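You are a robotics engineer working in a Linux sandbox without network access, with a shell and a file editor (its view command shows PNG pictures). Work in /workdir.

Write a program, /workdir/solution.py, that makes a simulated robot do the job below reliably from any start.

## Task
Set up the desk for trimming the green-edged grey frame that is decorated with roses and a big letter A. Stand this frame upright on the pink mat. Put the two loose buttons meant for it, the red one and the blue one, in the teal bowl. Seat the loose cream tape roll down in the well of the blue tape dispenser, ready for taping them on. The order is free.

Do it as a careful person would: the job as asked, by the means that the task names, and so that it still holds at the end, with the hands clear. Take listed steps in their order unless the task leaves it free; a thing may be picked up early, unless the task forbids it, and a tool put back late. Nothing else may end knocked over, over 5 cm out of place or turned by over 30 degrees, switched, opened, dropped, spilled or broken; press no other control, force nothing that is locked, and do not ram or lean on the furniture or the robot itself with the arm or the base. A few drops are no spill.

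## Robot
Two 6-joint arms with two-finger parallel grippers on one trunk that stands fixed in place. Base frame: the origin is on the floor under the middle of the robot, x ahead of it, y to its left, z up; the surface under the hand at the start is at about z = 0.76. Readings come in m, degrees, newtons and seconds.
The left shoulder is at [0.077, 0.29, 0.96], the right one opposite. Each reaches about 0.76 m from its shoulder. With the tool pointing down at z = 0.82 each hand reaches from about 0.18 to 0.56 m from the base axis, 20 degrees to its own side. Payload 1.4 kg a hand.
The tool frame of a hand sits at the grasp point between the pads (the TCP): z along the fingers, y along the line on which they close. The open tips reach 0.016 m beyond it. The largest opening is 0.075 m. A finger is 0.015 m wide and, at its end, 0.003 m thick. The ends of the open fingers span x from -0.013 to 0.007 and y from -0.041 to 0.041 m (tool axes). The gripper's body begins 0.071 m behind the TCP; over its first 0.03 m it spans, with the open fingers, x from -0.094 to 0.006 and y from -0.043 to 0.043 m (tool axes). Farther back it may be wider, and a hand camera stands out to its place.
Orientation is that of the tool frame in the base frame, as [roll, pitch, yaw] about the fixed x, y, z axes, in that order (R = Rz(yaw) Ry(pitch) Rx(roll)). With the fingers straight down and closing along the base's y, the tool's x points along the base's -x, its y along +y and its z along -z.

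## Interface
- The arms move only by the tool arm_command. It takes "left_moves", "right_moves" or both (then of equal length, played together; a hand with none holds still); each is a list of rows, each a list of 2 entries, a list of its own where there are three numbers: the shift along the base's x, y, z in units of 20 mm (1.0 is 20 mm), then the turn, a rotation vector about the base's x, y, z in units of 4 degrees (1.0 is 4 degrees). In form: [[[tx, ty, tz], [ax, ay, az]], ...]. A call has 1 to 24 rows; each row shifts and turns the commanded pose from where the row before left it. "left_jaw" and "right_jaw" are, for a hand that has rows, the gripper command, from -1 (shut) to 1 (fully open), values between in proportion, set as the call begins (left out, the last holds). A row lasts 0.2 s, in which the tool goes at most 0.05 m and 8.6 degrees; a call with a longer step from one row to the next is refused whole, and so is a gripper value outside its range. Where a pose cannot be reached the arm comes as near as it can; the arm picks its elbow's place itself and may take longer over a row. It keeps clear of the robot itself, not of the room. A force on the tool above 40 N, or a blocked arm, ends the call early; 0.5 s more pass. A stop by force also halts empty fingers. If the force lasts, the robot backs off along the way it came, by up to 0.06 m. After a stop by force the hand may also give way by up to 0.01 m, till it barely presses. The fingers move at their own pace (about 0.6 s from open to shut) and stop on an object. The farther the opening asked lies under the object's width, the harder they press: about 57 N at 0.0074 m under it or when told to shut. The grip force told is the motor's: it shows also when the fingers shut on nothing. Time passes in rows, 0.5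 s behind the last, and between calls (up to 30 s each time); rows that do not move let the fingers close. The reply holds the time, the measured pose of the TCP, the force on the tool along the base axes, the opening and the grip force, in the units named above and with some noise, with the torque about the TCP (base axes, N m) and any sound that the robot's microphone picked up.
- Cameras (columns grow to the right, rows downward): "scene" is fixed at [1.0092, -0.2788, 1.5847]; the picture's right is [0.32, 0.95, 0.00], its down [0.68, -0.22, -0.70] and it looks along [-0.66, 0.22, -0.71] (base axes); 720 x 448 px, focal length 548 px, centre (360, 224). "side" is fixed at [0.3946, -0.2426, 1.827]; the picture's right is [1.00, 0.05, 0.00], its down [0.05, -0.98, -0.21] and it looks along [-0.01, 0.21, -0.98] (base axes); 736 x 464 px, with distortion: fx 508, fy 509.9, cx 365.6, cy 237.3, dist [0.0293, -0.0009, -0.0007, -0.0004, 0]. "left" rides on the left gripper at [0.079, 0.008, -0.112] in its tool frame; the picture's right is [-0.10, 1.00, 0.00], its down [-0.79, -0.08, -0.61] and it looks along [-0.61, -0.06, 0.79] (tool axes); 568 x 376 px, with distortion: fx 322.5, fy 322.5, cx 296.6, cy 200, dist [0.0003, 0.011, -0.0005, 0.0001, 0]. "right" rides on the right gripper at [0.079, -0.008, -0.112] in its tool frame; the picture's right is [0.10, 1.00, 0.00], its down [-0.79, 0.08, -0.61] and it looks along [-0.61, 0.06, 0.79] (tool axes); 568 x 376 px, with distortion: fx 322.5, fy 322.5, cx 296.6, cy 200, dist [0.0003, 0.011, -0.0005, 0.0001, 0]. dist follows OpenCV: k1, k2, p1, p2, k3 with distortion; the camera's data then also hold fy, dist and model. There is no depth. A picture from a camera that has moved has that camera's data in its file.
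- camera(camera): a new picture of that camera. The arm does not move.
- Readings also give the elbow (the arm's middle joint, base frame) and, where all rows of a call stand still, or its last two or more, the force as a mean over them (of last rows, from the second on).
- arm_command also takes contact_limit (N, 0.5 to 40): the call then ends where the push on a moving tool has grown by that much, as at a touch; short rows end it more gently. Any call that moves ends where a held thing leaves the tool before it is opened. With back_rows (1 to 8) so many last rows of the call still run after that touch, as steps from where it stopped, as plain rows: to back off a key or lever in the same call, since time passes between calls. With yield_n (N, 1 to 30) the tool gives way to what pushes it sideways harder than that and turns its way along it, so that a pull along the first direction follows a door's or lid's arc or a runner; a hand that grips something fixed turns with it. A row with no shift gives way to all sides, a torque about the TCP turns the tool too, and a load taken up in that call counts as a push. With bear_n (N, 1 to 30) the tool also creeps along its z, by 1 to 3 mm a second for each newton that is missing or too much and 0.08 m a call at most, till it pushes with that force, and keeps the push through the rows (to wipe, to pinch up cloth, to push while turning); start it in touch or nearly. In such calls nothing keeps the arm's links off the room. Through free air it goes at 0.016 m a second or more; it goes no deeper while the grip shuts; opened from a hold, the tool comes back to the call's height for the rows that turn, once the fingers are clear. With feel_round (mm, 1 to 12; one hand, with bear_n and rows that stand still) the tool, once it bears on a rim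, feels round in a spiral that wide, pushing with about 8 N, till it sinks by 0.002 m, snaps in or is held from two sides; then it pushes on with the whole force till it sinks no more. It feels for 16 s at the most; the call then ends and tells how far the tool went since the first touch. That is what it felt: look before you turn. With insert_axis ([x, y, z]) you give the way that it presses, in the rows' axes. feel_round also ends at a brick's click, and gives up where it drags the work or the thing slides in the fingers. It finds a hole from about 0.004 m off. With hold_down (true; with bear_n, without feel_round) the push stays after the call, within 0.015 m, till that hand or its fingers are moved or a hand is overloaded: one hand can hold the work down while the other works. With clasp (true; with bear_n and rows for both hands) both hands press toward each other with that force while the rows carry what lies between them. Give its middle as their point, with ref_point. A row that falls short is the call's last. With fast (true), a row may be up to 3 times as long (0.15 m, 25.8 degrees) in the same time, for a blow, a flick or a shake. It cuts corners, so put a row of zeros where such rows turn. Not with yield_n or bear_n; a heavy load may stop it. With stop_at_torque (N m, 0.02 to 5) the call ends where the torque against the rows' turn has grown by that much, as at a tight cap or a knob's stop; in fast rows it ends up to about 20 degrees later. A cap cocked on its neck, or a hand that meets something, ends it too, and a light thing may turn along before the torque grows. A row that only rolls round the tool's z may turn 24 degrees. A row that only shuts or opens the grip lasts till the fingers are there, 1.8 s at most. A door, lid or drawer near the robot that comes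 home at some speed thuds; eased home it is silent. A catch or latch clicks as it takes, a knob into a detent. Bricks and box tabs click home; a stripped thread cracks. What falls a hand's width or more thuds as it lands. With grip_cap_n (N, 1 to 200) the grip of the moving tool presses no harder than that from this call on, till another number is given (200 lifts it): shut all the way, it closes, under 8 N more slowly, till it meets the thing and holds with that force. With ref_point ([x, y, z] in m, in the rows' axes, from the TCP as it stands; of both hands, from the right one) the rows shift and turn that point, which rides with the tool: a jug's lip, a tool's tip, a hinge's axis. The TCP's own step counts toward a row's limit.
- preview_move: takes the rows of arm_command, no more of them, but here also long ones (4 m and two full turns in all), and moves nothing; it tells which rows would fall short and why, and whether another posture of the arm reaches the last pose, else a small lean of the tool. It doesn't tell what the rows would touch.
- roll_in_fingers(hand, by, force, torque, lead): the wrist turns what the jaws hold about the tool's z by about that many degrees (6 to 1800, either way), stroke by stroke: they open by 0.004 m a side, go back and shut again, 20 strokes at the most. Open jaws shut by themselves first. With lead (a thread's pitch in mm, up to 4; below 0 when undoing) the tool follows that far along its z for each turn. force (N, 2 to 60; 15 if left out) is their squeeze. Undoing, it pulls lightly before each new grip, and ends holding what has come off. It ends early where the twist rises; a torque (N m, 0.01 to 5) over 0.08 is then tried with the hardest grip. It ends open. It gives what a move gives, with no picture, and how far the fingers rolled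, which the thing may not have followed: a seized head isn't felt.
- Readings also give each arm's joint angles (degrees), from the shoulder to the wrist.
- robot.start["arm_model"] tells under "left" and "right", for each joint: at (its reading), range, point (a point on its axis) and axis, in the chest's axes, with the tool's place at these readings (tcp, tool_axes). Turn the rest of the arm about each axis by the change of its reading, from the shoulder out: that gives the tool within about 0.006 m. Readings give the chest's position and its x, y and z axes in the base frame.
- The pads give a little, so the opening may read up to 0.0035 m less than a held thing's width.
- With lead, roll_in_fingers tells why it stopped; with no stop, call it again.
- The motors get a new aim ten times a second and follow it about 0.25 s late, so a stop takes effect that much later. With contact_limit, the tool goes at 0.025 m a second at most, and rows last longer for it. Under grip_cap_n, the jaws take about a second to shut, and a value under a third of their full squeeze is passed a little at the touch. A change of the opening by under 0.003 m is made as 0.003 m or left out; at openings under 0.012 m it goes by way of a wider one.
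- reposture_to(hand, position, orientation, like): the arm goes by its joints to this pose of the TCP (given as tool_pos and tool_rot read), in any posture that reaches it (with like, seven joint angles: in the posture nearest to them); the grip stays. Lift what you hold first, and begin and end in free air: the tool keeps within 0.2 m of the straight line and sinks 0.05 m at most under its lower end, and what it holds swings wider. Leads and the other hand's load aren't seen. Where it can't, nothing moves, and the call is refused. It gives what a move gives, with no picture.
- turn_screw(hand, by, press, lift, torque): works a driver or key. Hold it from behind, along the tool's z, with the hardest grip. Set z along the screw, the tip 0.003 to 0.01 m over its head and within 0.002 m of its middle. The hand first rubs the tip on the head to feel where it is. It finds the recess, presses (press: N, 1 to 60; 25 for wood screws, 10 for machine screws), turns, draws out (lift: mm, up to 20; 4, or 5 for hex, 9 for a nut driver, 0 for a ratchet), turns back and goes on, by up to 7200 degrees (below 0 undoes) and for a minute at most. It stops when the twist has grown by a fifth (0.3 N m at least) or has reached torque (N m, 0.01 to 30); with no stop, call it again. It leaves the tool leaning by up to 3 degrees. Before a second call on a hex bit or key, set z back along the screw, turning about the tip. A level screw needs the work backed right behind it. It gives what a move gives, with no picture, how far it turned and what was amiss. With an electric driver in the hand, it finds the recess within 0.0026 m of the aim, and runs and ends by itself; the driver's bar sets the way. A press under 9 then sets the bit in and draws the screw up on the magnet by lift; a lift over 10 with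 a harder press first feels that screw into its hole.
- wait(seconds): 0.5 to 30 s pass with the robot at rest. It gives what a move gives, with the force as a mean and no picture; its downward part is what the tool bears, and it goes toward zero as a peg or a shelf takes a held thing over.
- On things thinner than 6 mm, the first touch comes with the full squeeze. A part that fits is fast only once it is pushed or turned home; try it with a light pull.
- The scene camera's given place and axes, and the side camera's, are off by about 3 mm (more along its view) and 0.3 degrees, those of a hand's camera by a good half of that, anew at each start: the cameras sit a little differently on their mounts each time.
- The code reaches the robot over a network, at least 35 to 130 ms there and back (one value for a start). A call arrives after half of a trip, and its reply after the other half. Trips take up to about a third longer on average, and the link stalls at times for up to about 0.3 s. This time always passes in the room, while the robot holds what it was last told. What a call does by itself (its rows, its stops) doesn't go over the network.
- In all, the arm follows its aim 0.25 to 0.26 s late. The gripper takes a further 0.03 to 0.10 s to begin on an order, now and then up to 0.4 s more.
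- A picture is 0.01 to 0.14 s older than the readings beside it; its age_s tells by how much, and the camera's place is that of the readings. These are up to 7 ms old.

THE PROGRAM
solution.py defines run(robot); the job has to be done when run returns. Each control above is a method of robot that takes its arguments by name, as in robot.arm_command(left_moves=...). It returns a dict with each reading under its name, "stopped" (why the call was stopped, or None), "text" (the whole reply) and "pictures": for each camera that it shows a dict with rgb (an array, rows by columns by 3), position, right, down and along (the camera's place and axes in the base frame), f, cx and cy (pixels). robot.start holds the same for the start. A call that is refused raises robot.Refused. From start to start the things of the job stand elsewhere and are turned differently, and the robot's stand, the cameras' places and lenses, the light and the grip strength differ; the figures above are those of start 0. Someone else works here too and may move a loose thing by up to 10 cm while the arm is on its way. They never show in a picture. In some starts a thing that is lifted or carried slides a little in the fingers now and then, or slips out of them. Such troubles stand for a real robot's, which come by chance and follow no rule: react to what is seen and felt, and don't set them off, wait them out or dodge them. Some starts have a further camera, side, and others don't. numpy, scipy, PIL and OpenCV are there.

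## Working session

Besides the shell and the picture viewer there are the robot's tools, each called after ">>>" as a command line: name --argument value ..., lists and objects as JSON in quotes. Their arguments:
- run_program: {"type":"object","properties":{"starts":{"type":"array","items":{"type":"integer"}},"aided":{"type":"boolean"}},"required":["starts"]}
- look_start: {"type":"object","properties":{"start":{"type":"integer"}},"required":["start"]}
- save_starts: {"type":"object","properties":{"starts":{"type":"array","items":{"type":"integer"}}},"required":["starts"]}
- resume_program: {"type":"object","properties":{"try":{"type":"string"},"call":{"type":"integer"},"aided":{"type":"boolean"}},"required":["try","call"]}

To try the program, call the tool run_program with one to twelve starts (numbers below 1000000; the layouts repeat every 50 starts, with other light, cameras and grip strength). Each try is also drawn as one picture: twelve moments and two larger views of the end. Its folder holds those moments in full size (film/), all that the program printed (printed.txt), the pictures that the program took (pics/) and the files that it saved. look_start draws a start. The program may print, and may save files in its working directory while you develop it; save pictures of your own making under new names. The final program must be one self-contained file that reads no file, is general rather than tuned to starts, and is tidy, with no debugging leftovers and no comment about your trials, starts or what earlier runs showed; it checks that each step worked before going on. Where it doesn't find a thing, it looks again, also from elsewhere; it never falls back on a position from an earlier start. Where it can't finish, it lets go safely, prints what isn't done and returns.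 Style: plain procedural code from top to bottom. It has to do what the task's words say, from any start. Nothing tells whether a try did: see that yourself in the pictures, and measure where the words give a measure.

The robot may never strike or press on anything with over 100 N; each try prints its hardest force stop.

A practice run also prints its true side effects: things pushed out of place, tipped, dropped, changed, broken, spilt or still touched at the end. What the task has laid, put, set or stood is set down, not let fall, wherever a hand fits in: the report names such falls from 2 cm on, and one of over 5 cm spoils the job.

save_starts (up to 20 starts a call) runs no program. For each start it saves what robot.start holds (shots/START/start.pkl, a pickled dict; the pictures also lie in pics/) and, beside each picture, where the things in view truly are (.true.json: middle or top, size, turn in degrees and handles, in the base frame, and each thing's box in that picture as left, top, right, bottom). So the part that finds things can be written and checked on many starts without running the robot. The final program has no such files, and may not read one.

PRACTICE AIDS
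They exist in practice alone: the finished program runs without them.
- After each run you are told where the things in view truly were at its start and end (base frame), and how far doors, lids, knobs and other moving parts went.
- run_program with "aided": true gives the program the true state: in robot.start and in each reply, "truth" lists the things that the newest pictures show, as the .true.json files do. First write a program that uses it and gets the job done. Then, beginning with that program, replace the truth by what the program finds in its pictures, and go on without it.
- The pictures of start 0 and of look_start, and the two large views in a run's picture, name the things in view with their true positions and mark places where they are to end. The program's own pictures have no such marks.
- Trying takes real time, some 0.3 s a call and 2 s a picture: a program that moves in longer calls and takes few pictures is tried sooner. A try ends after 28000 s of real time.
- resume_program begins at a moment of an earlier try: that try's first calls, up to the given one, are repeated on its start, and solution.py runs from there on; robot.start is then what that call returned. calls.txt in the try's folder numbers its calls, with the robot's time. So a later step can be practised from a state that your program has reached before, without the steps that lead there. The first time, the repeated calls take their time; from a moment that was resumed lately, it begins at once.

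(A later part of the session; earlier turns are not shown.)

>>> run_program --starts '[2,4]' --aided true

```text
start 2: the program crashed; ended at 56 s after 20 calls; force stops 0; side effects: none; picture: runs/008_start2/film.png
truly, at the start (base frame, m): decorated letter frame middle [0.373, 0.296, 0.829], turned 98.0 degrees; pink craft mat middle [0.658, 0.05, 0.761], turned -103.0 degrees; button middle [0.333, 0.194, 0.762], turned -176.0 degrees; bead bowl middle [0.343, -0.201, 0.783], turned -89.0 degrees; button middle [0.346, 0.032, 0.762], turned 117.0 degrees; tape roll middle [0.41, 0.075, 0.785], turned 41.0 degrees; tape dispenser well top [0.457, -0.01, 0.77], turned -90.0 degrees; frame strut middle [0.327, 0.285, 0.8], turned to 59.5 degrees (shut 0.0, open 60.0); tape strip middle [0.415, -0.01, 0.816], turned -90.0 degrees; tape dispenser middle [0.45, -0.01, 0.788], turned -90.0 degrees; chipboard scrap middle [0.54, -0.151, 0.761], turned -65.0 degrees; ink pad middle [0.59, 0.38, 0.768], turned -90.0 degrees; middle desk drawer middle [0.431, 0.05, 0.653], slid to 0.0 (shut 0.0, open 0.32); chipboard scrap middle [0.532, -0.279, 0.761], turned -20.0 degrees; rubber stamp middle [0.55, 0.49, 0.774], turned -90.0 degrees; hole press lever middle [0.566, -0.36, 0.895], turned to -0.0 degrees (shut 0.0, open 30.0)
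truly, at the end (base frame, m): decorated letter frame middle [0.373, 0.296, 0.829], turned 98.0 degrees; pink craft mat middle [0.658, 0.05, 0.761], turned -103.0 degrees; button middle [0.333, 0.194, 0.762], turned -176.0 degrees; bead bowl middle [0.343, -0.201, 0.783], turned -89.0 degrees; button middle [0.346, 0.032, 0.762], turned 117.0 degrees; tape roll middle [0.41, 0.075, 0.785], turned 41.0 degrees; tape dispenser well top [0.457, -0.01, 0.77], turned -90.0 degrees; frame strut middle [0.327, 0.285, 0.8], turned to 59.5 degrees (shut 0.0, open 60.0); embosser crank middle [0.543, -0.64, 0.872], turned to 0.0 degrees (shut 0.0, open 720.0); hole press lever middle [0.566, -0.36, 0.895], turned to -0.0 degrees (shut 0.0, open 30.0)
truly, parts that move: frame strut turns from 0 (shut) to 60 (open) degrees: 59.5 at the start, 59.5 to 59.5 on the way, 59.5 at the end; middle desk drawer slides from 0 (shut) to 320 (open) mm: 0 at the start, 0 to 0 on the way, 0 at the end; hole press lever turns from 0 (shut) to 30 (open) degrees: -0 at the start, -0 to -0 on the way, -0 at the end; embosser crank turns from 0 (shut) to 720 (open) degrees: 0 at the start, 0 to 0 on the way, 0 at the end; hole press pin slides from 0 (shut) to 22 (open) mm: -0 at the start, -0 to -0 on the way, -0 at the end
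Traceback (most recent call last):
  File "solution.py", line 3, in run
    def run(robot): dev_run(robot)
                    ~~~~~~~^^^^^^^
  File "/workdir/dev/hooks.py", line 36, in dev_run
    try: g['run'](robot)
         ~~~~~~~~^^^^^^^
  File "/workdir/dev/src/p6.py", line 383, in run
    survey(first=True)
    ~~~~~~^^^^^^^^^^^^
  File "/workdir/dev/src/p6.py", line 83, in survey
    pictures = [picture for picture in pictures if picture["placed"] and picture["camera"] in SIDE] + fixed_views()
                                                   ~~~~~~~^^^^^^^^^^
KeyError: 'placed'

start 4: the program crashed; ended at 55 s after 20 calls; force stops 0; side effects: none; picture: runs/008_start4/film.png
truly, at the start (base frame, m): decorated letter frame middle [0.444, 0.298, 0.829], turned 5.0 degrees; pink craft mat middle [0.708, 0.0, 0.761], turned -103.0 degrees; button middle [0.364, 0.187, 0.762], turned -71.0 degrees; bead bowl middle [0.485, -0.264, 0.783], turned -107.0 degrees; button middle [0.358, -0.088, 0.762], turned 49.0 degrees; tape roll middle [0.434, 0.071, 0.785], turned 157.0 degrees; tape dispenser well top [0.507, -0.06, 0.77], turned -90.0 degrees; tape strip middle [0.465, -0.06, 0.816], turned -90.0 degrees; tape dispenser middle [0.5, -0.06, 0.788], turned -90.0 degrees; frame strut middle [0.436, 0.345, 0.8], turned to 59.5 degrees (shut 0.0, open 60.0); chipboard scrap middle [0.59, -0.201, 0.761], turned -65.0 degrees; middle desk drawer middle [0.481, 0.0, 0.653], slid to 0.0 (shut 0.0, open 0.32); rubber stamp middle [0.6, 0.44, 0.774], turned -90.0 degrees; left desk drawer middle [0.482, 0.55, 0.653], slid to 0.0 (shut 0.0, open 0.32); chipboard scrap middle [0.582, -0.33, 0.761], turned -20.0 degrees; wooden plaque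 middle [0.615, 0.56, 0.766], turned -87.0 degrees
truly, at the end (base frame, m): decorated letter frame middle [0.444, 0.298, 0.829], turned 5.0 degrees; pink craft mat middle [0.708, 0.0, 0.761], turned -103.0 degrees; button middle [0.364, 0.187, 0.762], turned -71.0 degrees; bead bowl middle [0.485, -0.264, 0.783], turned -107.0 degrees; button middle [0.358, -0.088, 0.762], turned 49.0 degrees; tape roll middle [0.434, 0.071, 0.785], turned 157.0 degrees; tape dispenser well top [0.507, -0.06, 0.77], turned -90.0 degrees; frame strut middle [0.436, 0.345, 0.8], turned to 59.5 degrees (shut 0.0, open 60.0)
truly, parts that move: frame strut turns from 0 (shut) to 60 (open) degrees: 59.5 at the start, 59.5 to 59.5 on the way, 59.5 at the end; middle desk drawer slides from 0 (shut) to 320 (open) mm: 0 at the start, 0 to 0 on the way, 0 at the end; left desk drawer slides from 0 (shut) to 320 (open) mm: 0 at the start, 0 to 0 on the way, 0 at the end; hole press lever turns from 0 (shut) to 30 (open) degrees: -0 at the start, -0 to -0 on the way, -0 at the end; hole press pin slides from 0 (shut) to 22 (open) mm: -0 at the start, -0 to -0 on the way, -0 at the end
Traceback (most recent call last):
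  File "solution.py", line 3, in run
    def run(robot): dev_run(robot)
                    ~~~~~~~^^^^^^^
  File "/workdir/dev/hooks.py", line 36, in dev_run
    try: g['run'](robot)
         ~~~~~~~~^^^^^^^
  File "/workdir/dev/src/p6.py", line 383, in run
    survey(first=True)
    ~~~~~~^^^^^^^^^^^^
  File "/workdir/dev/src/p6.py", line 83, in survey
    pictures = [picture for picture in pictures if picture["placed"] and picture["camera"] in SIDE] + fixed_views()
                                                   ~~~~~~~^^^^^^^^^^
KeyError: 'placed'
```

```bash
cd /workdir/dev; wc -l src/*.py *.py; cat src/p6.py
```

```text
   233 src/p1.py
   238 src/p2.py
   252 src/p3.py
    63 src/p4.py
    25 src/p4a.py
   215 src/p5.py
   410 src/p6.py
    39 base0.py
    80 base1.py
    59 common.py
    35 ev.py
     7 evs.py
     9 evv.py
    37 hooks.py
    43 kin.py
    38 lib.py
    10 mkviews.py
    79 reg.py
    16 regall.py
     7 sh.py
    13 t1.py
    35 t10.py
     7 t10h.py
    38 t11.py
    24 t2.py
    30 t20.py
    21 t21.py
    29 t22.py
    21 t23.py
    17 t24.py
     9 t25.py
    38 t3.py
    39 t4.py
    12 t5.py
     8 t6.py
    18 t7.py
    22 t8.py
    28 t9.py
  2304 total
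# ---------------------------------------------------------------- looking things up

SURVEY = np.array([[-24.0, -10, 97, 75, 56, 108], [42, 10, 72, 82, 100, 30], [36, -28, 109, 74, 117, -96]])
LIKELY, SURE = 0.85, 1.1
ON_DESK = np.array([0.004, 0.004, 0, 0, 0, 0.05])
IN_BOWL = shift(0.007 * Z)


def note(*words):
    pass


def level(T):
    """Upright axes on the desk under a pose."""
    return standing(T[0, 3], T[1, 3], np.degrees(np.arctan2(T[1, 0], T[0, 0])))


def roll_over_dispenser(pictures):
    """The best fit of the roll seated in the dispenser, or caught higher up in it."""
    seat = things["dispenser"] @ turn(Z, 90.0)
    return best_of([refine("roll", pictures, seat @ shift((height - ROLL_RADIUS) * Z), [0.001, wide, 0.003, 0, 0, 0.02])
                    for height, wide in [(SEAT, 0.001), (0.047, 0.002), (0.058, 0.005)]])


def button_in_bowl(name, pictures):
    """The best fit of a button in the bowl, where the other one may partly cover it."""
    T, score = search(name, pictures, things["bowl"][:2, 3], (0.024, 0.024), IN_BOWL, keep=2)
    return T, score + 0.3


def find(name, pictures):
    """Look for a thing all over the desk and at its goal, and forget it if it isn't there."""
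    fits = [search(name, pictures, *([(0.53, 0.0), (0.36, 0.52)] if name in things else []))]
    if HOME.get(name) in things:
        fits.append(roll_over_dispenser(pictures) if name == "roll" else button_in_bowl(name, pictures))
    things[name], score = best_of(fits)
    note("find", name, things[name], [fit[1] for fit in fits])
    if score < SURE - 0.1:
        del things[name]


def refit(name, pictures, precise=True):
    """Follow a thing with new pictures. False if they show it neither at its place nor near it."""
    old = things[name]
    spread = ON_DESK * [1, 1, 1, 1, 1, len(MODELS[name]["yaws"]) > 1]
    here = refine(name, pictures, old, spread)
    if here[1] > 1.45:
        there = here
    else:
        there = search(name, pictures, old[:2, 3], (0.125, 0.125), keep=3)
    moved = there[1] > max(SURE, here[1] + (0.15 if precise else 0.4))
    note("refit", name, (there if moved else here)[0], [here[1], there[1]], moved)
    if moved or (precise and here[1] > LIKELY):
        things[name] = (there if moved else here)[0]
    return moved or here[1] > LIKELY


def park(hand):
    return np.abs(joints(hand) - PARK).max() < 3 or travel(hand, PARK, 0.2)


def hand_views(postures):
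    pictures = []
    for hand in SIDE:
        for q in postures:
            if travel(hand, q, 0.2):
                pictures.append(look(hand))
        park(hand)
    return pictures


def survey(first=False, wander=0.0):
    """Look the desk over with all cameras, and find everything anew."""
    for hand in SIDE:
        park(hand)
    pictures = []
    if first:
        pictures = [map_grain(), *start_views()]
    pictures += hand_views((SURVEY + wander * rng.normal(size=SURVEY.shape) * [12, 4, 4, 2, 8, 15]).clip(LOW + 4, HIGH - 4))
    for picture in pictures:
        if first and picture["camera"] in SIDE and picture["placed"]:
            add_to_map(picture)
    pictures = [picture for picture in pictures if picture["placed"] and picture["camera"] in SIDE] + fixed_views()
    for name in MODELS:
        find(name, pictures)
    if things and "mat" not in state:
        map_desk(pictures)


def map_grain():
    """Take the scene camera's view of the desk as the map, and lay the side camera's onto it."""
    scene = look("scene")
    state["fixed"]["scene"] = scene["pose"]
    add_to_map(scene)
    if "side" in state["robot"].start["pictures"]:
        side = look("side")
        if register(side, np.array([0.006] * 3 + [0.01] * 3)) is not None:
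            state["fixed"]["side"] = side["pose"]
            add_to_map(side)
    return scene


def start_views():
    pictures = [dict(unpack(state["robot"].start["pictures"][hand]), camera=hand) for hand in SIDE]
    for picture in pictures:
        place_hand_picture(picture["camera"], picture)
    return pictures


def done(name):
    if name not in things or HOME[name] not in [None, *things]:
        return False
    T = things[name]
    if name == "frame":
        return "mat" in state and T[2, 2] > 0.95 and room(state["mat"], carry(T, FEET * 0.9)).min() > 0
    place = carry(inverse(things[HOME[name]]) @ T, np.array([ROLL_RADIUS * Z]))[0]
    if name == "roll":
        return np.hypot(*place[:2]) < 0.005 and place[2] < SEAT + 0.005
    return np.hypot(*place[:2]) < 0.042


# ---------------------------------------------------------------- taking and placing

def holding(hand, name):
    return WIDTH[name][0] < gap(hand) < WIDTH[name][1]


def settle(hand):
    """Let the arm come to rest; it takes longer when stretched."""
    send(hand, np.tile(arms[hand]["aim"], (5 if joints(hand)[2] < 50 else 1, 1)))


def close_view(hand):
    settle(hand)
    return look(hand)


def lower_onto(hand, T, beyond):
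    """Lower the tool to the pose T and a little beyond, or to where it touches."""
    for limit in (7, 11):
        slide(hand, shift(-beyond * Z) @ T, 0.02, exact=True, contact_limit=limit)
        if tool(hand)[2, 3] < T[2, 3] + 0.004:
            return True
    return False


def approach(plan):
    """Bring the open fingers round the thing. False if it is no longer where the plan holds."""
    name, hand = plan["name"], plan["hand"]
    planned = things[name]

    def target():
        return things[name] @ plan["skew"] @ plan["hold"]

    def still_there(pictures):
        if not refit(name, pictures):
            del things[name]
            return False
        return np.abs(carry(planned, MODELS[name]["body"]) - body(name)).max() < 0.016

    set_fingers(hand, OPENING[name])
    if not travel(hand, joints_for(hand, target() @ BACK)):
        return False
    if not still_there([close_view(hand)] + (fixed_views() if name == "frame" else [])):
        return False
    above = shift(0.008 * ("button" in name) * Z)
    slide(hand, above @ target() @ shift(-0.03 * Z))
    if not slide(hand, above @ target(), 0.04, exact=True):
        return False
    if not still_there([close_view(hand)] + (fixed_views() if name == "frame" else [])):
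        return False
    trim(hand, above @ target(), 0.003 if name == "frame" else 0.002)
    return "button" not in name or lower_onto(hand, target(), 0.005)


def take(plan):
    name, hand = plan["name"], plan["hand"]
    if not approach(plan):
        return False
    set_fingers(hand, 0.0, 2, grip_cap_n=200)
    grip = inverse(tool(hand)) @ things[name] @ plan["skew"]
    grip = shift(-(grip @ plan["hold"])[1, 3] * Y) @ grip
    state["held"][hand] = name, grip
    note("took", name, hand)
    return holding(hand, name) and slide(hand, lift(name) @ tool(hand), 0.06) and holding(hand, name)


def regauge(hand, pictures):
    """Measure how the thing sits in the fingers, in which it may have slid."""
    name, grip = state["held"][hand]
    T = pictures[0]["pose"] @ inverse(arms[hand]["mount"])
    spread = {"frame": [0.004, 0.002, 0.004, 0.02, 0.08, 0.02], "roll": [0.003, 0.0015, 0.003, 0.015, 0, 0.015]}[name]
    fit, score = refine(name, pictures, T @ grip, spread, T)
    note("regauge", name, fit, [score], untwist(inverse(T) @ fit @ inverse(grip)))
    if score > 0.6:
        state["held"][hand] = name, inverse(T) @ fit
    return score > 0.6


def tool_for(hand, place):
    return place @ inverse(state["held"][hand][1])


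def bring(plan, over):
    """Carry the held thing to the pose over, or as near to it as the joints allow."""
    hand = plan["hand"]
    q = joints_for(hand, tool_for(hand, over))
    if margin(q) < 0:
        q = joints_for(hand, over @ plan["hold"])
    return margin(q) > -2 and travel(hand, q, 0.13) and holding(hand, plan["name"])


def let_go(hand, opening):
    """Open the fingers and draw them back along their length."""
    set_fingers(hand, opening, 2)
    name, grip = state["held"].pop(hand, (None, None))
    if name:
        things[name] = tool(hand) @ grip
    back_off(hand)


def back_off(hand):
    for away in (tool(hand) @ BACK, tool(hand) @ shift(-0.035 * Z), shift(0.04 * Z) @ tool(hand)):
        if margin(line(hand, tool(hand), away)).min() > -3:
            return slide(hand, away, 0.05)
    return False


def set_down(plan):
    """Stand the held thing at the plan's place on the desk or the mat."""
    name, hand, place = plan["name"], plan["hand"], plan["place"]
    if not bring(plan, lift(name) @ place):
        return False
    pictures = [close_view(hand)]
    if "button" not in name:
        regauge(hand, pictures + (fixed_views() if name == "frame" else []))
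    near = tool_for(hand, shift(0.012 * Z) @ place)
    slide(hand, near)
    trim(hand, near, 0.003, 2)
    if not holding(hand, name) or not lower_onto(hand, tool_for(hand, place), 0.003):
        return False
    let_go(hand, OPENING[name])
    things[name] = shift((place[2, 3] - DESK) * Z) @ level(things[name])
    return refit(name, [close_view(hand)] + fixed_views())


def drop_in_bowl(plan):
    name, hand = plan["name"], plan["hand"]
    inside, before = inverse(things["bowl"]) @ plan["place"], things["bowl"]
    if not bring(plan, lift(name) @ plan["place"]):
        return False
    if not refit("bowl", [close_view(hand)] + fixed_views()):
        return False
    if np.linalg.norm(things["bowl"][:3, 3] - before[:3, 3]) > 0.015:
        return False
    place = things["bowl"] @ inside
    trim(hand, tool_for(hand, lift(name) @ place), 0.004, 2)
    slide(hand, tool_for(hand, place), 0.04, exact=True)
    if not holding(hand, name) or np.linalg.norm((tool(hand) - tool_for(hand, place))[:3, 3]) > 0.012:
        return False
    let_go(hand, gap(hand) + 0.011)
    things[name], score = button_in_bowl(name, [close_view(hand)])
    note("in bowl", name, things[name], [score])
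    return score > LIKELY


def axle(hand):
    """Where the middle of the held roll lies in the dispenser's axes."""
    return carry(inverse(things["dispenser"]) @ tool(hand) @ state["held"][hand][1], np.array([ROLL_RADIUS * Z]))[0]


def seat_roll(plan):
    hand = plan["hand"]
    inside = inverse(things["dispenser"]) @ plan["place"]

    def at(height, along=0.0, across=0.0):
        return things["dispenser"] @ shift([along, across, height - 0.045]) @ inside

    def sight():
        picture = close_view(hand)
        seen = regauge(hand, [picture])
        held = carry(picture["pose"] @ inverse(arms[hand]["mount"]) @ state["held"][hand][1], MODELS["roll"]["body"])
        T, score = refine("dispenser", [without(picture, held)], things["dispenser"], [0.0015, 0.0015, 0, 0, 0, 0.015])
        note("sight", "dispenser", T, [score], axle(hand))
        if score > LIKELY:
            things["dispenser"] = T
        return seen and score > LIKELY and holding(hand, "roll")

    if not bring(plan, at(0.095)):
        return False
    for attempt in range(3):
        if not sight():
            return False
        trim(hand, tool_for(hand, at(0.086)), 0.0012, 5)
        note("over", axle(hand))
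        slide(hand, tool_for(hand, at(0.062)), 0.025, exact=True, contact_limit=8)
        sight()
        trim(hand, tool_for(hand, at(0.061)), 0.0012, 4)
        note("near", axle(hand))
        tips = carry(tool(hand), block([-0.005, 0.007], [0.0], [0.016]))[:, 2].min() - DESK
        depth = max(SEAT, axle(hand)[2] - (tips - WALL_TOP) + 0.001)
        for along in (0.0, 0.003, -0.003):
            slide(hand, tool_for(hand, at(depth, along)), 0.015, exact=along == 0, contact_limit=8)
            note("down", axle(hand), depth)
            if axle(hand)[2] < max(depth + 0.003, 0.05):
                break
        sight()
        if axle(hand)[2] < 0.053:
            let_go(hand, 0.036)
            things["roll"], score = roll_over_dispenser([close_view(hand)] + fixed_views())
            note("seated", "roll", things["roll"], [score])
            return score > LIKELY
        slide(hand, tool_for(hand, at(0.095)), 0.04)
    return False


def free_hand(hand):
    """After a setback: set down what the hand still holds, open it and draw it back."""
    name = state["held"].get(hand, (None,))[0]
    if name and holding(hand, name):
        things[name] = tool(hand) @ state["held"][hand][1]
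        places = standing(*block(span(0.25, 0.62, 0.02), span(-0.36, 0.4, 0.02), span(0, 330, 30)).T)
        places = places[(room(state["desk"], places[:, :3, 3]) > 0.08) & (room(state["mat"], places[:, :3, 3]) == 0)]
        hold = inverse(state["held"][hand][1])
        hold = max(grasps(name)[0], key=lambda grasp: np.trace(inverse(grasp) @ hold) - 20 * np.linalg.norm((grasp - hold)[:3, 3]))
        places = places[ease(hand, name, places @ hold) > -50]
        places = places[fits_at(name, places, 0.03)]
        if len(places):
            (place,), (score,) = best_places(hand, name, hold[None], places, 5 * np.linalg.norm(places[:, :3, 3] - things[name][:3, 3], axis=1))
            if score > -50 and set_down({"name": name, "hand": hand, "place": place, "hold": hold}):
                return
    if hand in state["held"]:
        let_go(hand, OPENING[name])
    elif tool(hand)[2, 3] < DESK + 0.2:
        back_off(hand)


def next_plan(names):
    """A move that brings one of the things to its goal, else one that brings it nearer."""
    plans = []
    for name in names:
        plans.append(plan_move(name, *goals(name)))
        if plans[-1] and plans[-1]["score"] > 5:
            return dict(plans[-1], final=True)
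    if any(plans):
        return dict(max(filter(None, plans), key=lambda plan: plan["score"]), final=True)
    for name in names:
        plan = plan_move(name, *stopovers(name))
        if plan:
            return dict(plan, final=False)
    return None


def carry_out(plan):
    name = plan["name"]
    if not park("left" if plan["hand"] == "right" else "right") or not take(plan):
        return False
    if name == "frame" or not plan["final"]:
        return set_down(plan)
    return seat_roll(plan) if name == "roll" else drop_in_bowl(plan)


def begin(robot):
    things.clear()
    state.clear()
    state.update(robot=robot, reply=robot.start, fixed={}, held={}, setbacks=0, clutter=np.zeros((0, 3)),
                 aside=np.ones(PLAN.shape[:2]))
    state["map"], state["weight"] = np.zeros((2,) + GRID.shape[:2], np.float32)
    for hand in SIDE:
        read = pose(Rotation.from_euler("xyz", robot.start[hand + "_tool_rot"], degrees=True).as_matrix(),
                    robot.start[hand + "_tool_pos"])
        arms[hand] = {"aim": joints(hand), "drag": np.zeros(6), "seen_at": joints(hand), "error": np.zeros(18),
                      "doubt": np.diag(ERROR_SPREAD**2),
                      "mount": inverse(read) @ unpack(robot.start["pictures"][hand])["pose"]}


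JOBS = {"roll": "the tape roll is not seated in the dispenser", "frame": "the frame does not stand on the mat",
        "red button": "the red button is not in the bowl", "blue button": "the blue button is not in the bowl"}


def run(robot):
    begin(robot)
    survey(first=True)
    surveys = 1
    for _ in range(24):
        open_jobs = [name for name in JOBS if not done(name)]
        if not open_jobs and surveys:
            break
        ready = [name for name in open_jobs if name in things and HOME[name] in [None, *things] and "mat" in state]
        plan = next_plan(ready)
        if plan is None:
            if surveys >= 3:
                break
            survey(wander=float(surveys > 0))
            surveys += 1
            continue
        note("plan", plan)
        surveys = 0
        if not carry_out(plan):
            state["setbacks"] += 1
            note("setback")
            had = plan["hand"] in state["held"] or plan["name"] not in things
            free_hand(plan["hand"])
            if had:
                survey()
                surveys = 1
    for hand in SIDE:
        park(hand)
    left = [JOBS[name] for name in JOBS if not done(name)]
    print("Not done: " + "; ".join(left) + "." if left else "Done.")
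```

```bash
cd /workdir/dev; cat src/p1.py src/p2.py
```

```text
"""Stand the decorated frame on the pink mat, seat the tape roll, put two buttons in the bowl.

Places are kept in the frame of the scene camera. Each picture of a hand's camera is laid onto the
wood grain that this camera sees, which tells where the hand truly is. Things are found by fitting
simple models of their colours and edges to the pictures.
"""
import cv2
import numpy as np
from scipy import ndimage
from scipy.spatial import cKDTree
from scipy.spatial.transform import Rotation

DESK = 0.76
X, Y, Z = np.eye(3)
SIDE = {"left": 1.0, "right": -1.0}
state = {}
arms = {}
things = {}
rng = np.random.default_rng(0)


# ---------------------------------------------------------------- geometry

def unit(v):
    return v / np.linalg.norm(v, axis=-1, keepdims=True)


def pose(rotation=np.eye(3), place=(0.0, 0.0, 0.0)):
    """4 x 4 poses from rotations and places, with any leading axes."""
    shape = np.broadcast_shapes(np.shape(rotation)[:-2], np.shape(place)[:-1])
    T = np.zeros(shape + (4, 4))
    T[..., :3, :3], T[..., :3, 3], T[..., 3, 3] = rotation, place, 1
    return T


def shift(by):
    return pose(place=by)


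def twist(x):
    """Poses from a shift (m) and a rotation vector (rad)."""
    x = np.asarray(x, float)
    rotation = Rotation.from_rotvec(x.reshape(-1, 6)[:, 3:]).as_matrix()
    return pose(rotation.reshape(x.shape[:-1] + (3, 3)), x[..., :3])


def untwist(T):
    turns = Rotation.from_matrix(T[..., :3, :3].reshape(-1, 3, 3)).as_rotvec()
    return np.concatenate([T[..., :3, 3], turns.reshape(T.shape[:-2] + (3,))], -1)


def turn(axis, degrees):
    vector = np.radians(degrees)[..., None] * axis
    return twist(np.concatenate([0 * vector, vector], -1))


def inverse(T):
    rotation = np.swapaxes(T[..., :3, :3], -1, -2)
    return pose(rotation, -(rotation @ T[..., :3, 3:])[..., 0])


def carry(T, points):
    return points @ np.swapaxes(T[..., :3, :3], -1, -2) + T[..., None, :3, 3]


def standing(x, y, yaw):
    return shift(np.stack(np.broadcast_arrays(x, y, DESK), -1)) @ turn(Z, yaw)


def block(*axes):
    return np.stack(np.meshgrid(*axes, indexing="ij"), -1).reshape(-1, len(axes))


def span(low, high, step):
    return np.linspace(low, high, int(round((high - low) / step)) + 1)


# ---------------------------------------------------------------- the arms

UPPER_ARM, FOREARM, WRIST, HAND, CRANK, BEND = 0.264, 0.2522, 0.0739, 0.1664, 0.044, np.radians(13.76)
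LOW = np.array([-148.0, -88, 24, -88, 2, -118])
HIGH = np.array([173.0, 118, 175, 88, 178, 118])
FRICTION = np.array([0.22, 0.55, 0.4, 0.33, 0.35, 0.33])
PARK = np.array([-50.0, -10, 80, 80, 90, 0])


def arm_plane(azimuth, pitch):
    """A direction in the arm's upright plane, pitched from straight up, and that plane's normal."""
    out = np.stack([np.cos(azimuth), np.sin(azimuth), 0 * azimuth], -1)
    return np.sin(pitch)[..., None] * out + np.cos(pitch)[..., None] * Z, np.cross(Z, out)


def shoulder(hand):
    return np.array([0.06, 0.3 * SIDE[hand], 0.96])


def chain(hand, q):
    """Tool pose, elbow and wrist at the joint angles q."""
    side, q = SIDE[hand], np.radians(q)
    azimuth, pitch = -side * q[..., 0], q[..., 1:4].sum(-1)
    along, normal = arm_plane(azimuth, pitch)
    across = np.cross(normal, along)
    elbow = shoulder(hand) + 0.02 * np.cross(normal, Z) + UPPER_ARM * arm_plane(azimuth, q[..., 1])[0]
    wrist = elbow + FOREARM * arm_plane(azimuth, q[..., 1] + q[..., 2] - BEND)[0]
    swing, roll = side * (q[..., 4:5] - np.pi / 2), -side * q[..., 5:6]
    z = np.cos(swing) * along + np.sin(swing) * normal
    x = np.cos(roll) * across + np.sin(roll) * np.cross(z, across)
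    tool = pose(np.stack([x, np.cross(z, x), z], -1), wrist + WRIST * along + HAND * z + CRANK * x)
    return tool, elbow, wrist


def solve_joints(hand, T):
    """Joint angles for the tool pose T, NaN where it is out of reach."""
    side, x, z = SIDE[hand], T[..., :3, 0], T[..., :3, 2]
    v = T[..., :3, 3] - HAND * z - CRANK * x - shoulder(hand)
    azimuth = np.arctan2(v[..., 1], v[..., 0])
    pitch = np.arctan2(z[..., 0] * np.cos(azimuth) + z[..., 1] * np.sin(azimuth), z[..., 2]) % (2 * np.pi)
    along, normal = arm_plane(azimuth, pitch)
    across = np.cross(normal, along)
    out, up = np.hypot(v[..., 0], v[..., 1]) - 0.02 - WRIST * np.sin(pitch), v[..., 2] - WRIST * np.cos(pitch)
    cosine = (out**2 + up**2 - UPPER_ARM**2 - FOREARM**2) / (2 * UPPER_ARM * FOREARM)
    elbow = np.arccos(np.where(np.abs(cosine) < 1, cosine, np.nan))
    lift = np.arctan2(out, up) - np.arctan2(FOREARM * np.sin(elbow), UPPER_ARM + FOREARM * np.cos(elbow))
    swing = np.arcsin(np.clip((z * normal).sum(-1), -1, 1))
    roll = np.arctan2((x * np.cross(z, across)).sum(-1), (x * across).sum(-1))
    return np.degrees(np.stack([-side * azimuth, lift, elbow + BEND, pitch - lift - elbow - BEND,
                                np.pi / 2 + side * swing, -side * roll], -1))


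def margin(q):
    """Degrees left to the nearest joint limit."""
    return np.nan_to_num(np.minimum(q - LOW, HIGH - q).min(-1), nan=-99.0)


# How far an arm may lie off its readings: six joint offsets, a twist of the whole arm about the
# middle of the desk, and a twist of the tool that holds only near the present posture.
ERROR_SPREAD = np.array([1.5, 1.5, 2, 3, 2.5, 2] + [0.007] * 2 + [0.004] + [0.007] * 3 + [0.0015] * 3 + [0.005] * 3)
MIDDLE = shift([0.45, 0, DESK])


def true_pose(hand, q, error=None):
    error = arms[hand]["error"] if error is None else error
    whole = MIDDLE @ twist(error[..., 6:12]) @ inverse(MIDDLE)
    return whole @ chain(hand, q + error[..., :6])[0] @ twist(error[..., 12:])


def joints_for(hand, T):
    """The joint readings at which the tool truly has the pose T."""
    error = arms[hand]["error"]
    whole = MIDDLE @ twist(error[6:12]) @ inverse(MIDDLE)
    return solve_joints(hand, inverse(whole) @ T @ inverse(twist(error[12:]))) - error[:6]


def joints(hand):
    return np.array(state["reply"][hand + "_joint angles"])[[0, 1, 3, 4, 5, 6]]


def tool(hand):
    return true_pose(hand, joints(hand))


def gap(hand):
    return state["reply"][hand + "_finger_gap"]


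def send(hand, aims, **options):
    """Play a list of joint aims as rows. False if the arm did not get through them."""
    arm = arms[hand]
    for first in range(0, len(aims), 24):
        part = aims[first:first + 24]
        T = chain(hand, np.vstack([arm["aim"], part]))[0]
        shifts = np.diff(T[:, :3, 3], axis=0) / 0.02
        turns = np.degrees(untwist(T[1:] @ inverse(T[:-1]))[:, 3:]) / 4
        rows = np.stack([shifts, turns], 1).tolist()
        state["reply"] = state["robot"].arm_command(**{hand + "_moves": rows}, **options)
        arm["aim"] = part[-1]
        if state["reply"]["stopped"] or np.abs(joints(hand) - arm["aim"]).max() > 7:
            arm["aim"], arm["drag"] = joints(hand), np.zeros(6)
            return False
    return True


def follow(hand, path, speed, exact=False, **options):
    """Go through these joint readings, easing in and out and leading each joint by its friction.

    With exact, whatever else now lies between aim and reading is taken to last.
    """
    arm = arms[hand]
    path = np.vstack([joints(hand), path])
    path = np.vstack([np.linspace(a, b, 12, endpoint=False) for a, b in zip(path, path[1:])] + [path[-1]])
    offset, drags = arm["aim"] - path[0] - arm["drag"], [arm["drag"]]
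    for change in np.diff(path, axis=0):
        drags.append(np.clip(drags[-1] + 3 * change, -FRICTION, FRICTION))
    aims = path + drags + offset * np.linspace(1, float(exact), len(path))[:, None]
    T = chain(hand, aims)[0]
    steps = untwist(inverse(T[:-1]) @ T[1:])
    length = np.maximum(np.linalg.norm(steps[:, :3], axis=1), 0.33 * np.linalg.norm(steps[:, 3:], axis=1))
    done = np.r_[0, np.cumsum(length + 1e-9)]
    count = int(done[-1] / (0.2 * speed)) + 3
    pace = np.minimum(np.minimum(np.arange(count), np.arange(count)[::-1]) + 1, 3)
    marks = np.r_[np.cumsum(pace) / pace.sum(), 1] * done[-1]
    arm["drag"] = drags[-1]
    return send(hand, np.stack([np.interp(marks, done, column) for column in aims.T], 1), **options)


def line(hand, start, end, count=6):
    """Joint readings along the straight way between two tool poses."""
    part = np.linspace(0, 1, count + 1)[1:, None]
    T = start @ twist(part * untwist(inverse(start) @ end))
    return joints_for(hand, T)


def slide(hand, end, speed=0.05, **options):
    path = line(hand, tool(hand), end)
    return margin(path).min() > -3 and follow(hand, np.clip(path, LOW - 3, HIGH), speed, **options)


def trim(hand, goal, tolerance, tries=4):
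    """Correct the tool's pose till it lies within the tolerance of the goal."""
    for _ in range(tries):
        miss = untwist(inverse(goal) @ tool(hand))
        if np.linalg.norm(miss * [1, 1, 1, 0.05, 0.05, 0.05]) < tolerance:
            return True
        if not slide(hand, goal, exact=True):
            return False
    return np.linalg.norm(tool(hand)[:3, 3] - goal[:3, 3]) < tolerance


def set_fingers(hand, opening, rows=1, **options):
    options[hand + "_jaw"] = float(np.clip(opening / 0.0375 - 1, -1, 1))
    return send(hand, np.tile(arms[hand]["aim"], (rows, 1)), **options)


# ---------------------------------------------------------------- pictures

CELL = 0.0015
GRID = block(np.arange(0.05, 1.0, CELL), np.arange(-0.65, 0.65, CELL), [DESK]).reshape(634, -1, 3)
FINGER = [[(0.007, 0.015, 0.003), (-0.004, 0.015, 0.003), (0.009, -0.03, 0.016), (-0.038, -0.03, 0.014)],
          [(0.009, -0.03, 0.016), (-0.038, -0.03, 0.014), (0.011, -0.072, 0.03), (-0.09, -0.066, 0.026)]]


def blur(image, sigma):
    return cv2.GaussianBlur(image, (0, 0), sigma)


def project(picture, points):
    """Pixels of points in the picture; far outside it for points that are not in front of it."""
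    c = ((points - picture["pose"][:3, 3]) @ picture["pose"][:3, :3]).astype(np.float32)
    depth = np.maximum(c[..., 2], 0.005)
    x, y = np.clip(c[..., 0] / depth, -3, 3), np.clip(c[..., 1] / depth, -3, 3)
    k1, k2, p1, p2, k3 = picture["lens"]
    r2 = np.minimum(x * x + y * y, 2)
    gain = 1 + r2 * (k1 + r2 * (k2 + r2 * k3))
    u = picture["f"] * (x * gain + 2 * p1 * x * y + p2 * (r2 + 2 * x * x)) + picture["cx"]
    v = picture["fy"] * (y * gain + 2 * p2 * x * y + p1 * (r2 + 2 * y * y)) + picture["cy"]
    return np.stack([u, v], -1).astype(np.float32)


def sample(image, pixels, smooth=cv2.INTER_LINEAR):
    """The image at the pixels (rows by columns by 2), zero outside it."""
    return cv2.remap(image, pixels, None, smooth)


def ramp(value, zero, one):
    return np.clip((value - zero) / (one - zero), 0, 1)


def hues(rgb):
    """Logarithms of red over green and of blue over green, and the brightness."""
    r, g, b = np.moveaxis(blur(rgb.astype(np.float32), 0.7) + 8, -1, 0)
    return np.log(r / g), np.log(b / g), (r + g + b) / 3 - 8


def gripper_mask(picture, hand):
    """1 where the hand's camera sees past its own gripper."""
    mask = np.ones(picture["rgb"].shape[:2], np.uint8)
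    T = picture["pose"] @ inverse(arms[hand]["mount"])
    parts = [block([-0.094, 0.012], [-0.052, 0.052], [-0.068, -0.085])]
    for side in (-1, 1):
        parts += [np.array([(x, side * (gap(hand) / 2 + y), z) for x, z, thick in part for y in (0, thick)])
                  for part in FINGER]
    for part in parts:
        cv2.fillConvexPoly(mask, cv2.convexHull(np.rint(project(picture, carry(T, part))).astype(np.int32)), 0)
    return cv2.erode(mask, np.ones((9, 9), np.uint8))


def arms_mask(picture):
    """1 where a fixed camera sees past both arms."""
    mask = np.ones(picture["rgb"].shape[:2], np.uint8)
    for hand in SIDE:
        centres, radii = arm_balls(hand, joints(hand), gap(hand))
        sizes = picture["f"] * radii / np.linalg.norm(centres - picture["pose"][:3, 3], axis=1)
        for pixel, size in zip(project(picture, centres), sizes):
            cv2.circle(mask, (int(pixel[0]), int(pixel[1])), int(size) + 2, 0, -1)
    return mask


def unpack(raw):
    u, _, vt = np.linalg.svd(np.array([raw["right"], raw["down"], raw["along"]]).T)
    lens = raw.get("dist")
    return {"rgb": np.asarray(raw["rgb"]), "pose": pose(u @ vt, raw["position"]), "f": float(raw["f"]),
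            "fy": float(raw.get("fy", raw["f"])), "cx": float(raw["cx"]), "cy": float(raw["cy"]),
            "lens": [0.0] * 5 if lens is None else [float(k) for k in lens]}


def footprint(picture, points):
    """The length on the desk that one pixel covers at these points."""
    eye = picture["pose"][:3, 3]
    return ((points - eye) ** 2).sum(-1) / (eye[2] - DESK) / picture["f"]


def seen_part(picture):
    """The slice of GRID that the picture shows sharply enough."""
    coarse = GRID[::8, ::8]
    i, j = np.nonzero(sample(picture["open"], project(picture, coarse)) * (footprint(picture, coarse) < 0.005))
    if not len(i):
        return np.s_[:32, :32]
    return np.s_[max(0, 8 * i.min() - 16):8 * i.max() + 16, max(0, 8 * j.min() - 16):8 * j.max() + 16]


def grain(picture, part):
    """The fine pattern of the desk and the mat as seen from above, and where it is valid."""
    points = GRID[part]
    pixels, size = project(picture, points), footprint(picture, points)
    r, g, b = np.moveaxis(blur(picture["rgb"].astype(np.float32), 0.8) + 1, -1, 0)
    flat = ((r > 45) & (r > 1.04 * g) & (r > 1.3 * b) & ((r > 1.9 * b) | (r > 130))).astype(np.uint8)
    flat = cv2.morphologyEx(flat, cv2.MORPH_CLOSE, np.ones((7, 7), np.uint8)) * picture["open"]
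    flat = cv2.erode(flat, np.ones((3, 3), np.uint8), borderValue=0)
    valid = (sample(flat, pixels, cv2.INTER_NEAREST) * (size < 0.005)).astype(np.float32)
    light = picture["rgb"].astype(np.float32) @ np.float32([0.15, 0.7, 0.15])
    typical = np.median(size[valid > 0]) if valid.any() else CELL
    if typical < CELL:
        light = blur(light, 0.5 * CELL / typical)
    light = np.log(sample(light, pixels, cv2.INTER_CUBIC).clip(0) + 10)

    def mean(image, sigma):
        return blur(image * valid, sigma) / (blur(valid, sigma) + 1e-4)

    detail = mean(light, 0.9) - mean(light, 3.5)
    return detail / np.sqrt(mean(detail**2, 5) + 0.008**2) * valid, valid


def add_to_map(picture):
    part = seen_part(picture)
    pattern, valid = grain(picture, part)
    weight = blur(valid, 2) * valid * (CELL / np.maximum(footprint(picture, GRID[part]), CELL)) ** 2
    total = state["weight"][part] + weight
    state["map"][part] += (pattern - state["map"][part]) * weight / (total + 1e-6)
    state["weight"][part] = total


def desk_motion(points, eye):
    """How what a camera sees at these desk points moves with a twist of the camera about its eye."""
    rays = points - eye
    slides = np.stack([axis - np.outer(rays @ axis / rays[:, 2], Z) for axis in (X, Y)], 1)
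    return np.concatenate([slides, np.cross(rays[:, None], slides)], -1)


def nudge(picture, by):
    picture["pose"] = pose(twist(by)[:3, :3] @ picture["pose"][:3, :3], picture["pose"][:3, 3] + by[:3])


def match_patches(picture, reach, spread):
    """Move the picture's pose to where most of its patches agree with the map, within reach cells."""
    part, half = seen_part(picture), 12
    pattern, valid = grain(picture, part)
    known = np.pad(state["map"], reach)[part[0].start or 0:, part[1].start or 0:]
    valid = valid * (state["weight"][part] > 0)
    corners = [(i, j) for i in range(0, len(valid) - 2 * half, half) for j in range(0, valid.shape[1] - 2 * half, half)
               if valid[i:i + 2 * half, j:j + 2 * half].mean() > 0.6]
    if len(corners) < 8:
        return
    corners = np.array(corners)[rng.permutation(len(corners))[:250]]
    wide = 2 * (half + reach)
    fits = np.array([cv2.matchTemplate(known[i:i + wide, j:j + wide], pattern[i:i + 2 * half, j:j + 2 * half],
                                       cv2.TM_CCOEFF_NORMED) for i, j in corners]).clip(0) ** 2
    motion = desk_motion(GRID[part][tuple(corners.T + half)], picture["pose"][:3, 3]) / CELL
    prior, count = np.diag(spread**-2), len(corners)

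    def agreement(twists, table):
        cells = np.rint(twists @ motion.reshape(-1, 6).T).astype(int).reshape(len(twists), count, 2) + reach
        inside = ((cells >= 0) & (cells <= 2 * reach)).all(-1)
        cells = cells.clip(0, 2 * reach)
        return (table[np.arange(count), cells[..., 0], cells[..., 1]] * inside).mean(1)

    peaks = np.stack(np.unravel_index(fits.reshape(count, -1).argmax(1), fits.shape[1:]), -1) - reach
    trust = (fits.max((1, 2)) - fits.mean((1, 2))) ** 2 + 1e-9
    picks = rng.choice(count, (3000, 3), p=trust / trust.sum())
    rows = motion[picks].reshape(-1, 6, 6).transpose(0, 2, 1)
    twists = np.linalg.solve(rows @ rows.transpose(0, 2, 1) + prior, rows @ peaks[picks].reshape(-1, 6, 1))[..., 0]
    stir = np.linalg.cholesky(np.linalg.inv(np.einsum("pab,pac->bc", motion, motion) / count + 4 * prior))
    widened = ndimage.maximum_filter(fits, (1, 3, 3))
    for step in np.repeat([1.0, 0.5, 0.25], 3):
        twists = twists[np.argsort(-agreement(twists, widened if step == 1 else fits))[:30]]
        twists = np.vstack([twists, twists[rng.integers(30, size=400)] + step * rng.normal(size=(400, 6)) @ stir.T])
    nudge(picture, twists[agreement(twists, fits).argmax()])


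def register(picture, spread):
    """Lay the picture onto the map of the grain. Gives the covariance of its new pose, or None."""
    before = picture["pose"]
    if spread[3:].max() > 0.015:
        match_patches(picture, 36, spread)
    match_patches(picture, 12, spread)
    part = seen_part(picture)
    known = state["map"][part]
    for _ in range(5):
        pattern, valid = grain(picture, part)
        valid = cv2.erode(valid * (state["weight"][part] > 0), np.ones((3, 3), np.uint8))
        energy = blur(known**2 * valid, 7) * blur(pattern**2 * valid, 7)
        weight = valid * ramp(blur(known * pattern * valid, 7) / np.sqrt(energy + 1e-4), 0.35, 0.75)
        used = weight > 0
        slope = np.stack(np.gradient((known + pattern) / 2, CELL), -1)[used]
        rows = np.einsum("pa,pab->pb", slope, desk_motion(GRID[part][used], picture["pose"][:3, 3]))
        information = rows.T * weight[used] @ rows + np.diag(spread**-2)
        nudge(picture, 1.3 * np.linalg.solve(information, rows.T * weight[used] @ (pattern - known)[used]))
    picture["quality"] = weight.sum() / max(valid.sum(), 1)
    picture["area"] = weight.sum() * CELL**2
    if picture["quality"] < 0.22 or picture["area"] < 0.001:
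        picture["pose"] = before
        return None
    return 20 * np.linalg.inv(information) + np.diag([0.0004] * 3 + [0.0015] * 3) ** 2


def about_eye(T, base):
    """The twist about the camera's eye, in base axes, that leads from the pose base to T."""
    return np.concatenate([T[..., :3, 3] - base[:3, 3], untwist(T @ inverse(base))[..., 3:]], -1)


def place_hand_picture(hand, picture):
    """Find the true pose of a hand's picture, and learn the arm's error from it (a Kalman filter)."""
    arm = arms[hand]
    q = solve_joints(hand, picture["pose"] @ inverse(arm["mount"]))
    keep = np.r_[np.ones(12), np.full(6, 0.93 * np.exp(-np.linalg.norm(q - arm["seen_at"]) / 40))]
    arm["error"], arm["seen_at"] = arm["error"] * keep, q
    arm["doubt"] = arm["doubt"] * np.outer(keep, keep) + np.diag((1 - keep**2) * ERROR_SPREAD**2)
    expected = picture["pose"] = true_pose(hand, q) @ arm["mount"]
    picture["open"] = gripper_mask(picture, hand)
    slope = about_eye(true_pose(hand, q, arm["error"] + 1e-4 * np.eye(18)) @ arm["mount"], expected).T / 1e-4
    doubt = slope @ arm["doubt"] @ slope.T
    noise = register(picture, 1.5 * np.sqrt(np.diag(doubt)))
    picture["placed"] = False
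    if noise is not None:
        miss = about_eye(picture["pose"], expected)
        picture["miss"] = miss
        picture["chi"] = miss @ np.linalg.solve(doubt + noise, miss)
        picture["placed"] = picture["chi"] < 300 * picture["quality"] ** 2 + 10
    if picture["placed"]:
        gain, before = arm["doubt"] @ slope.T @ np.linalg.inv(doubt + noise), arm["error"]
        for _ in range(3):
            miss = about_eye(picture["pose"], true_pose(hand, q) @ arm["mount"])
            arm["error"] = before + gain @ (miss + slope @ (arm["error"] - before))
        arm["doubt"] = arm["doubt"] - gain @ slope @ arm["doubt"]
    picture["pose"] = true_pose(hand, q) @ arm["mount"]


def look(camera):
    picture = unpack(state["robot"].camera(camera=camera)["pictures"][camera])
    picture["camera"] = camera
    if camera in SIDE:
        place_hand_picture(camera, picture)
    else:
        picture["pose"] = state["fixed"].get(camera, picture["pose"])
        picture["open"] = arms_mask(picture)
    return picture


def fixed_views():
    return [look(camera) for camera in state["fixed"]]
```

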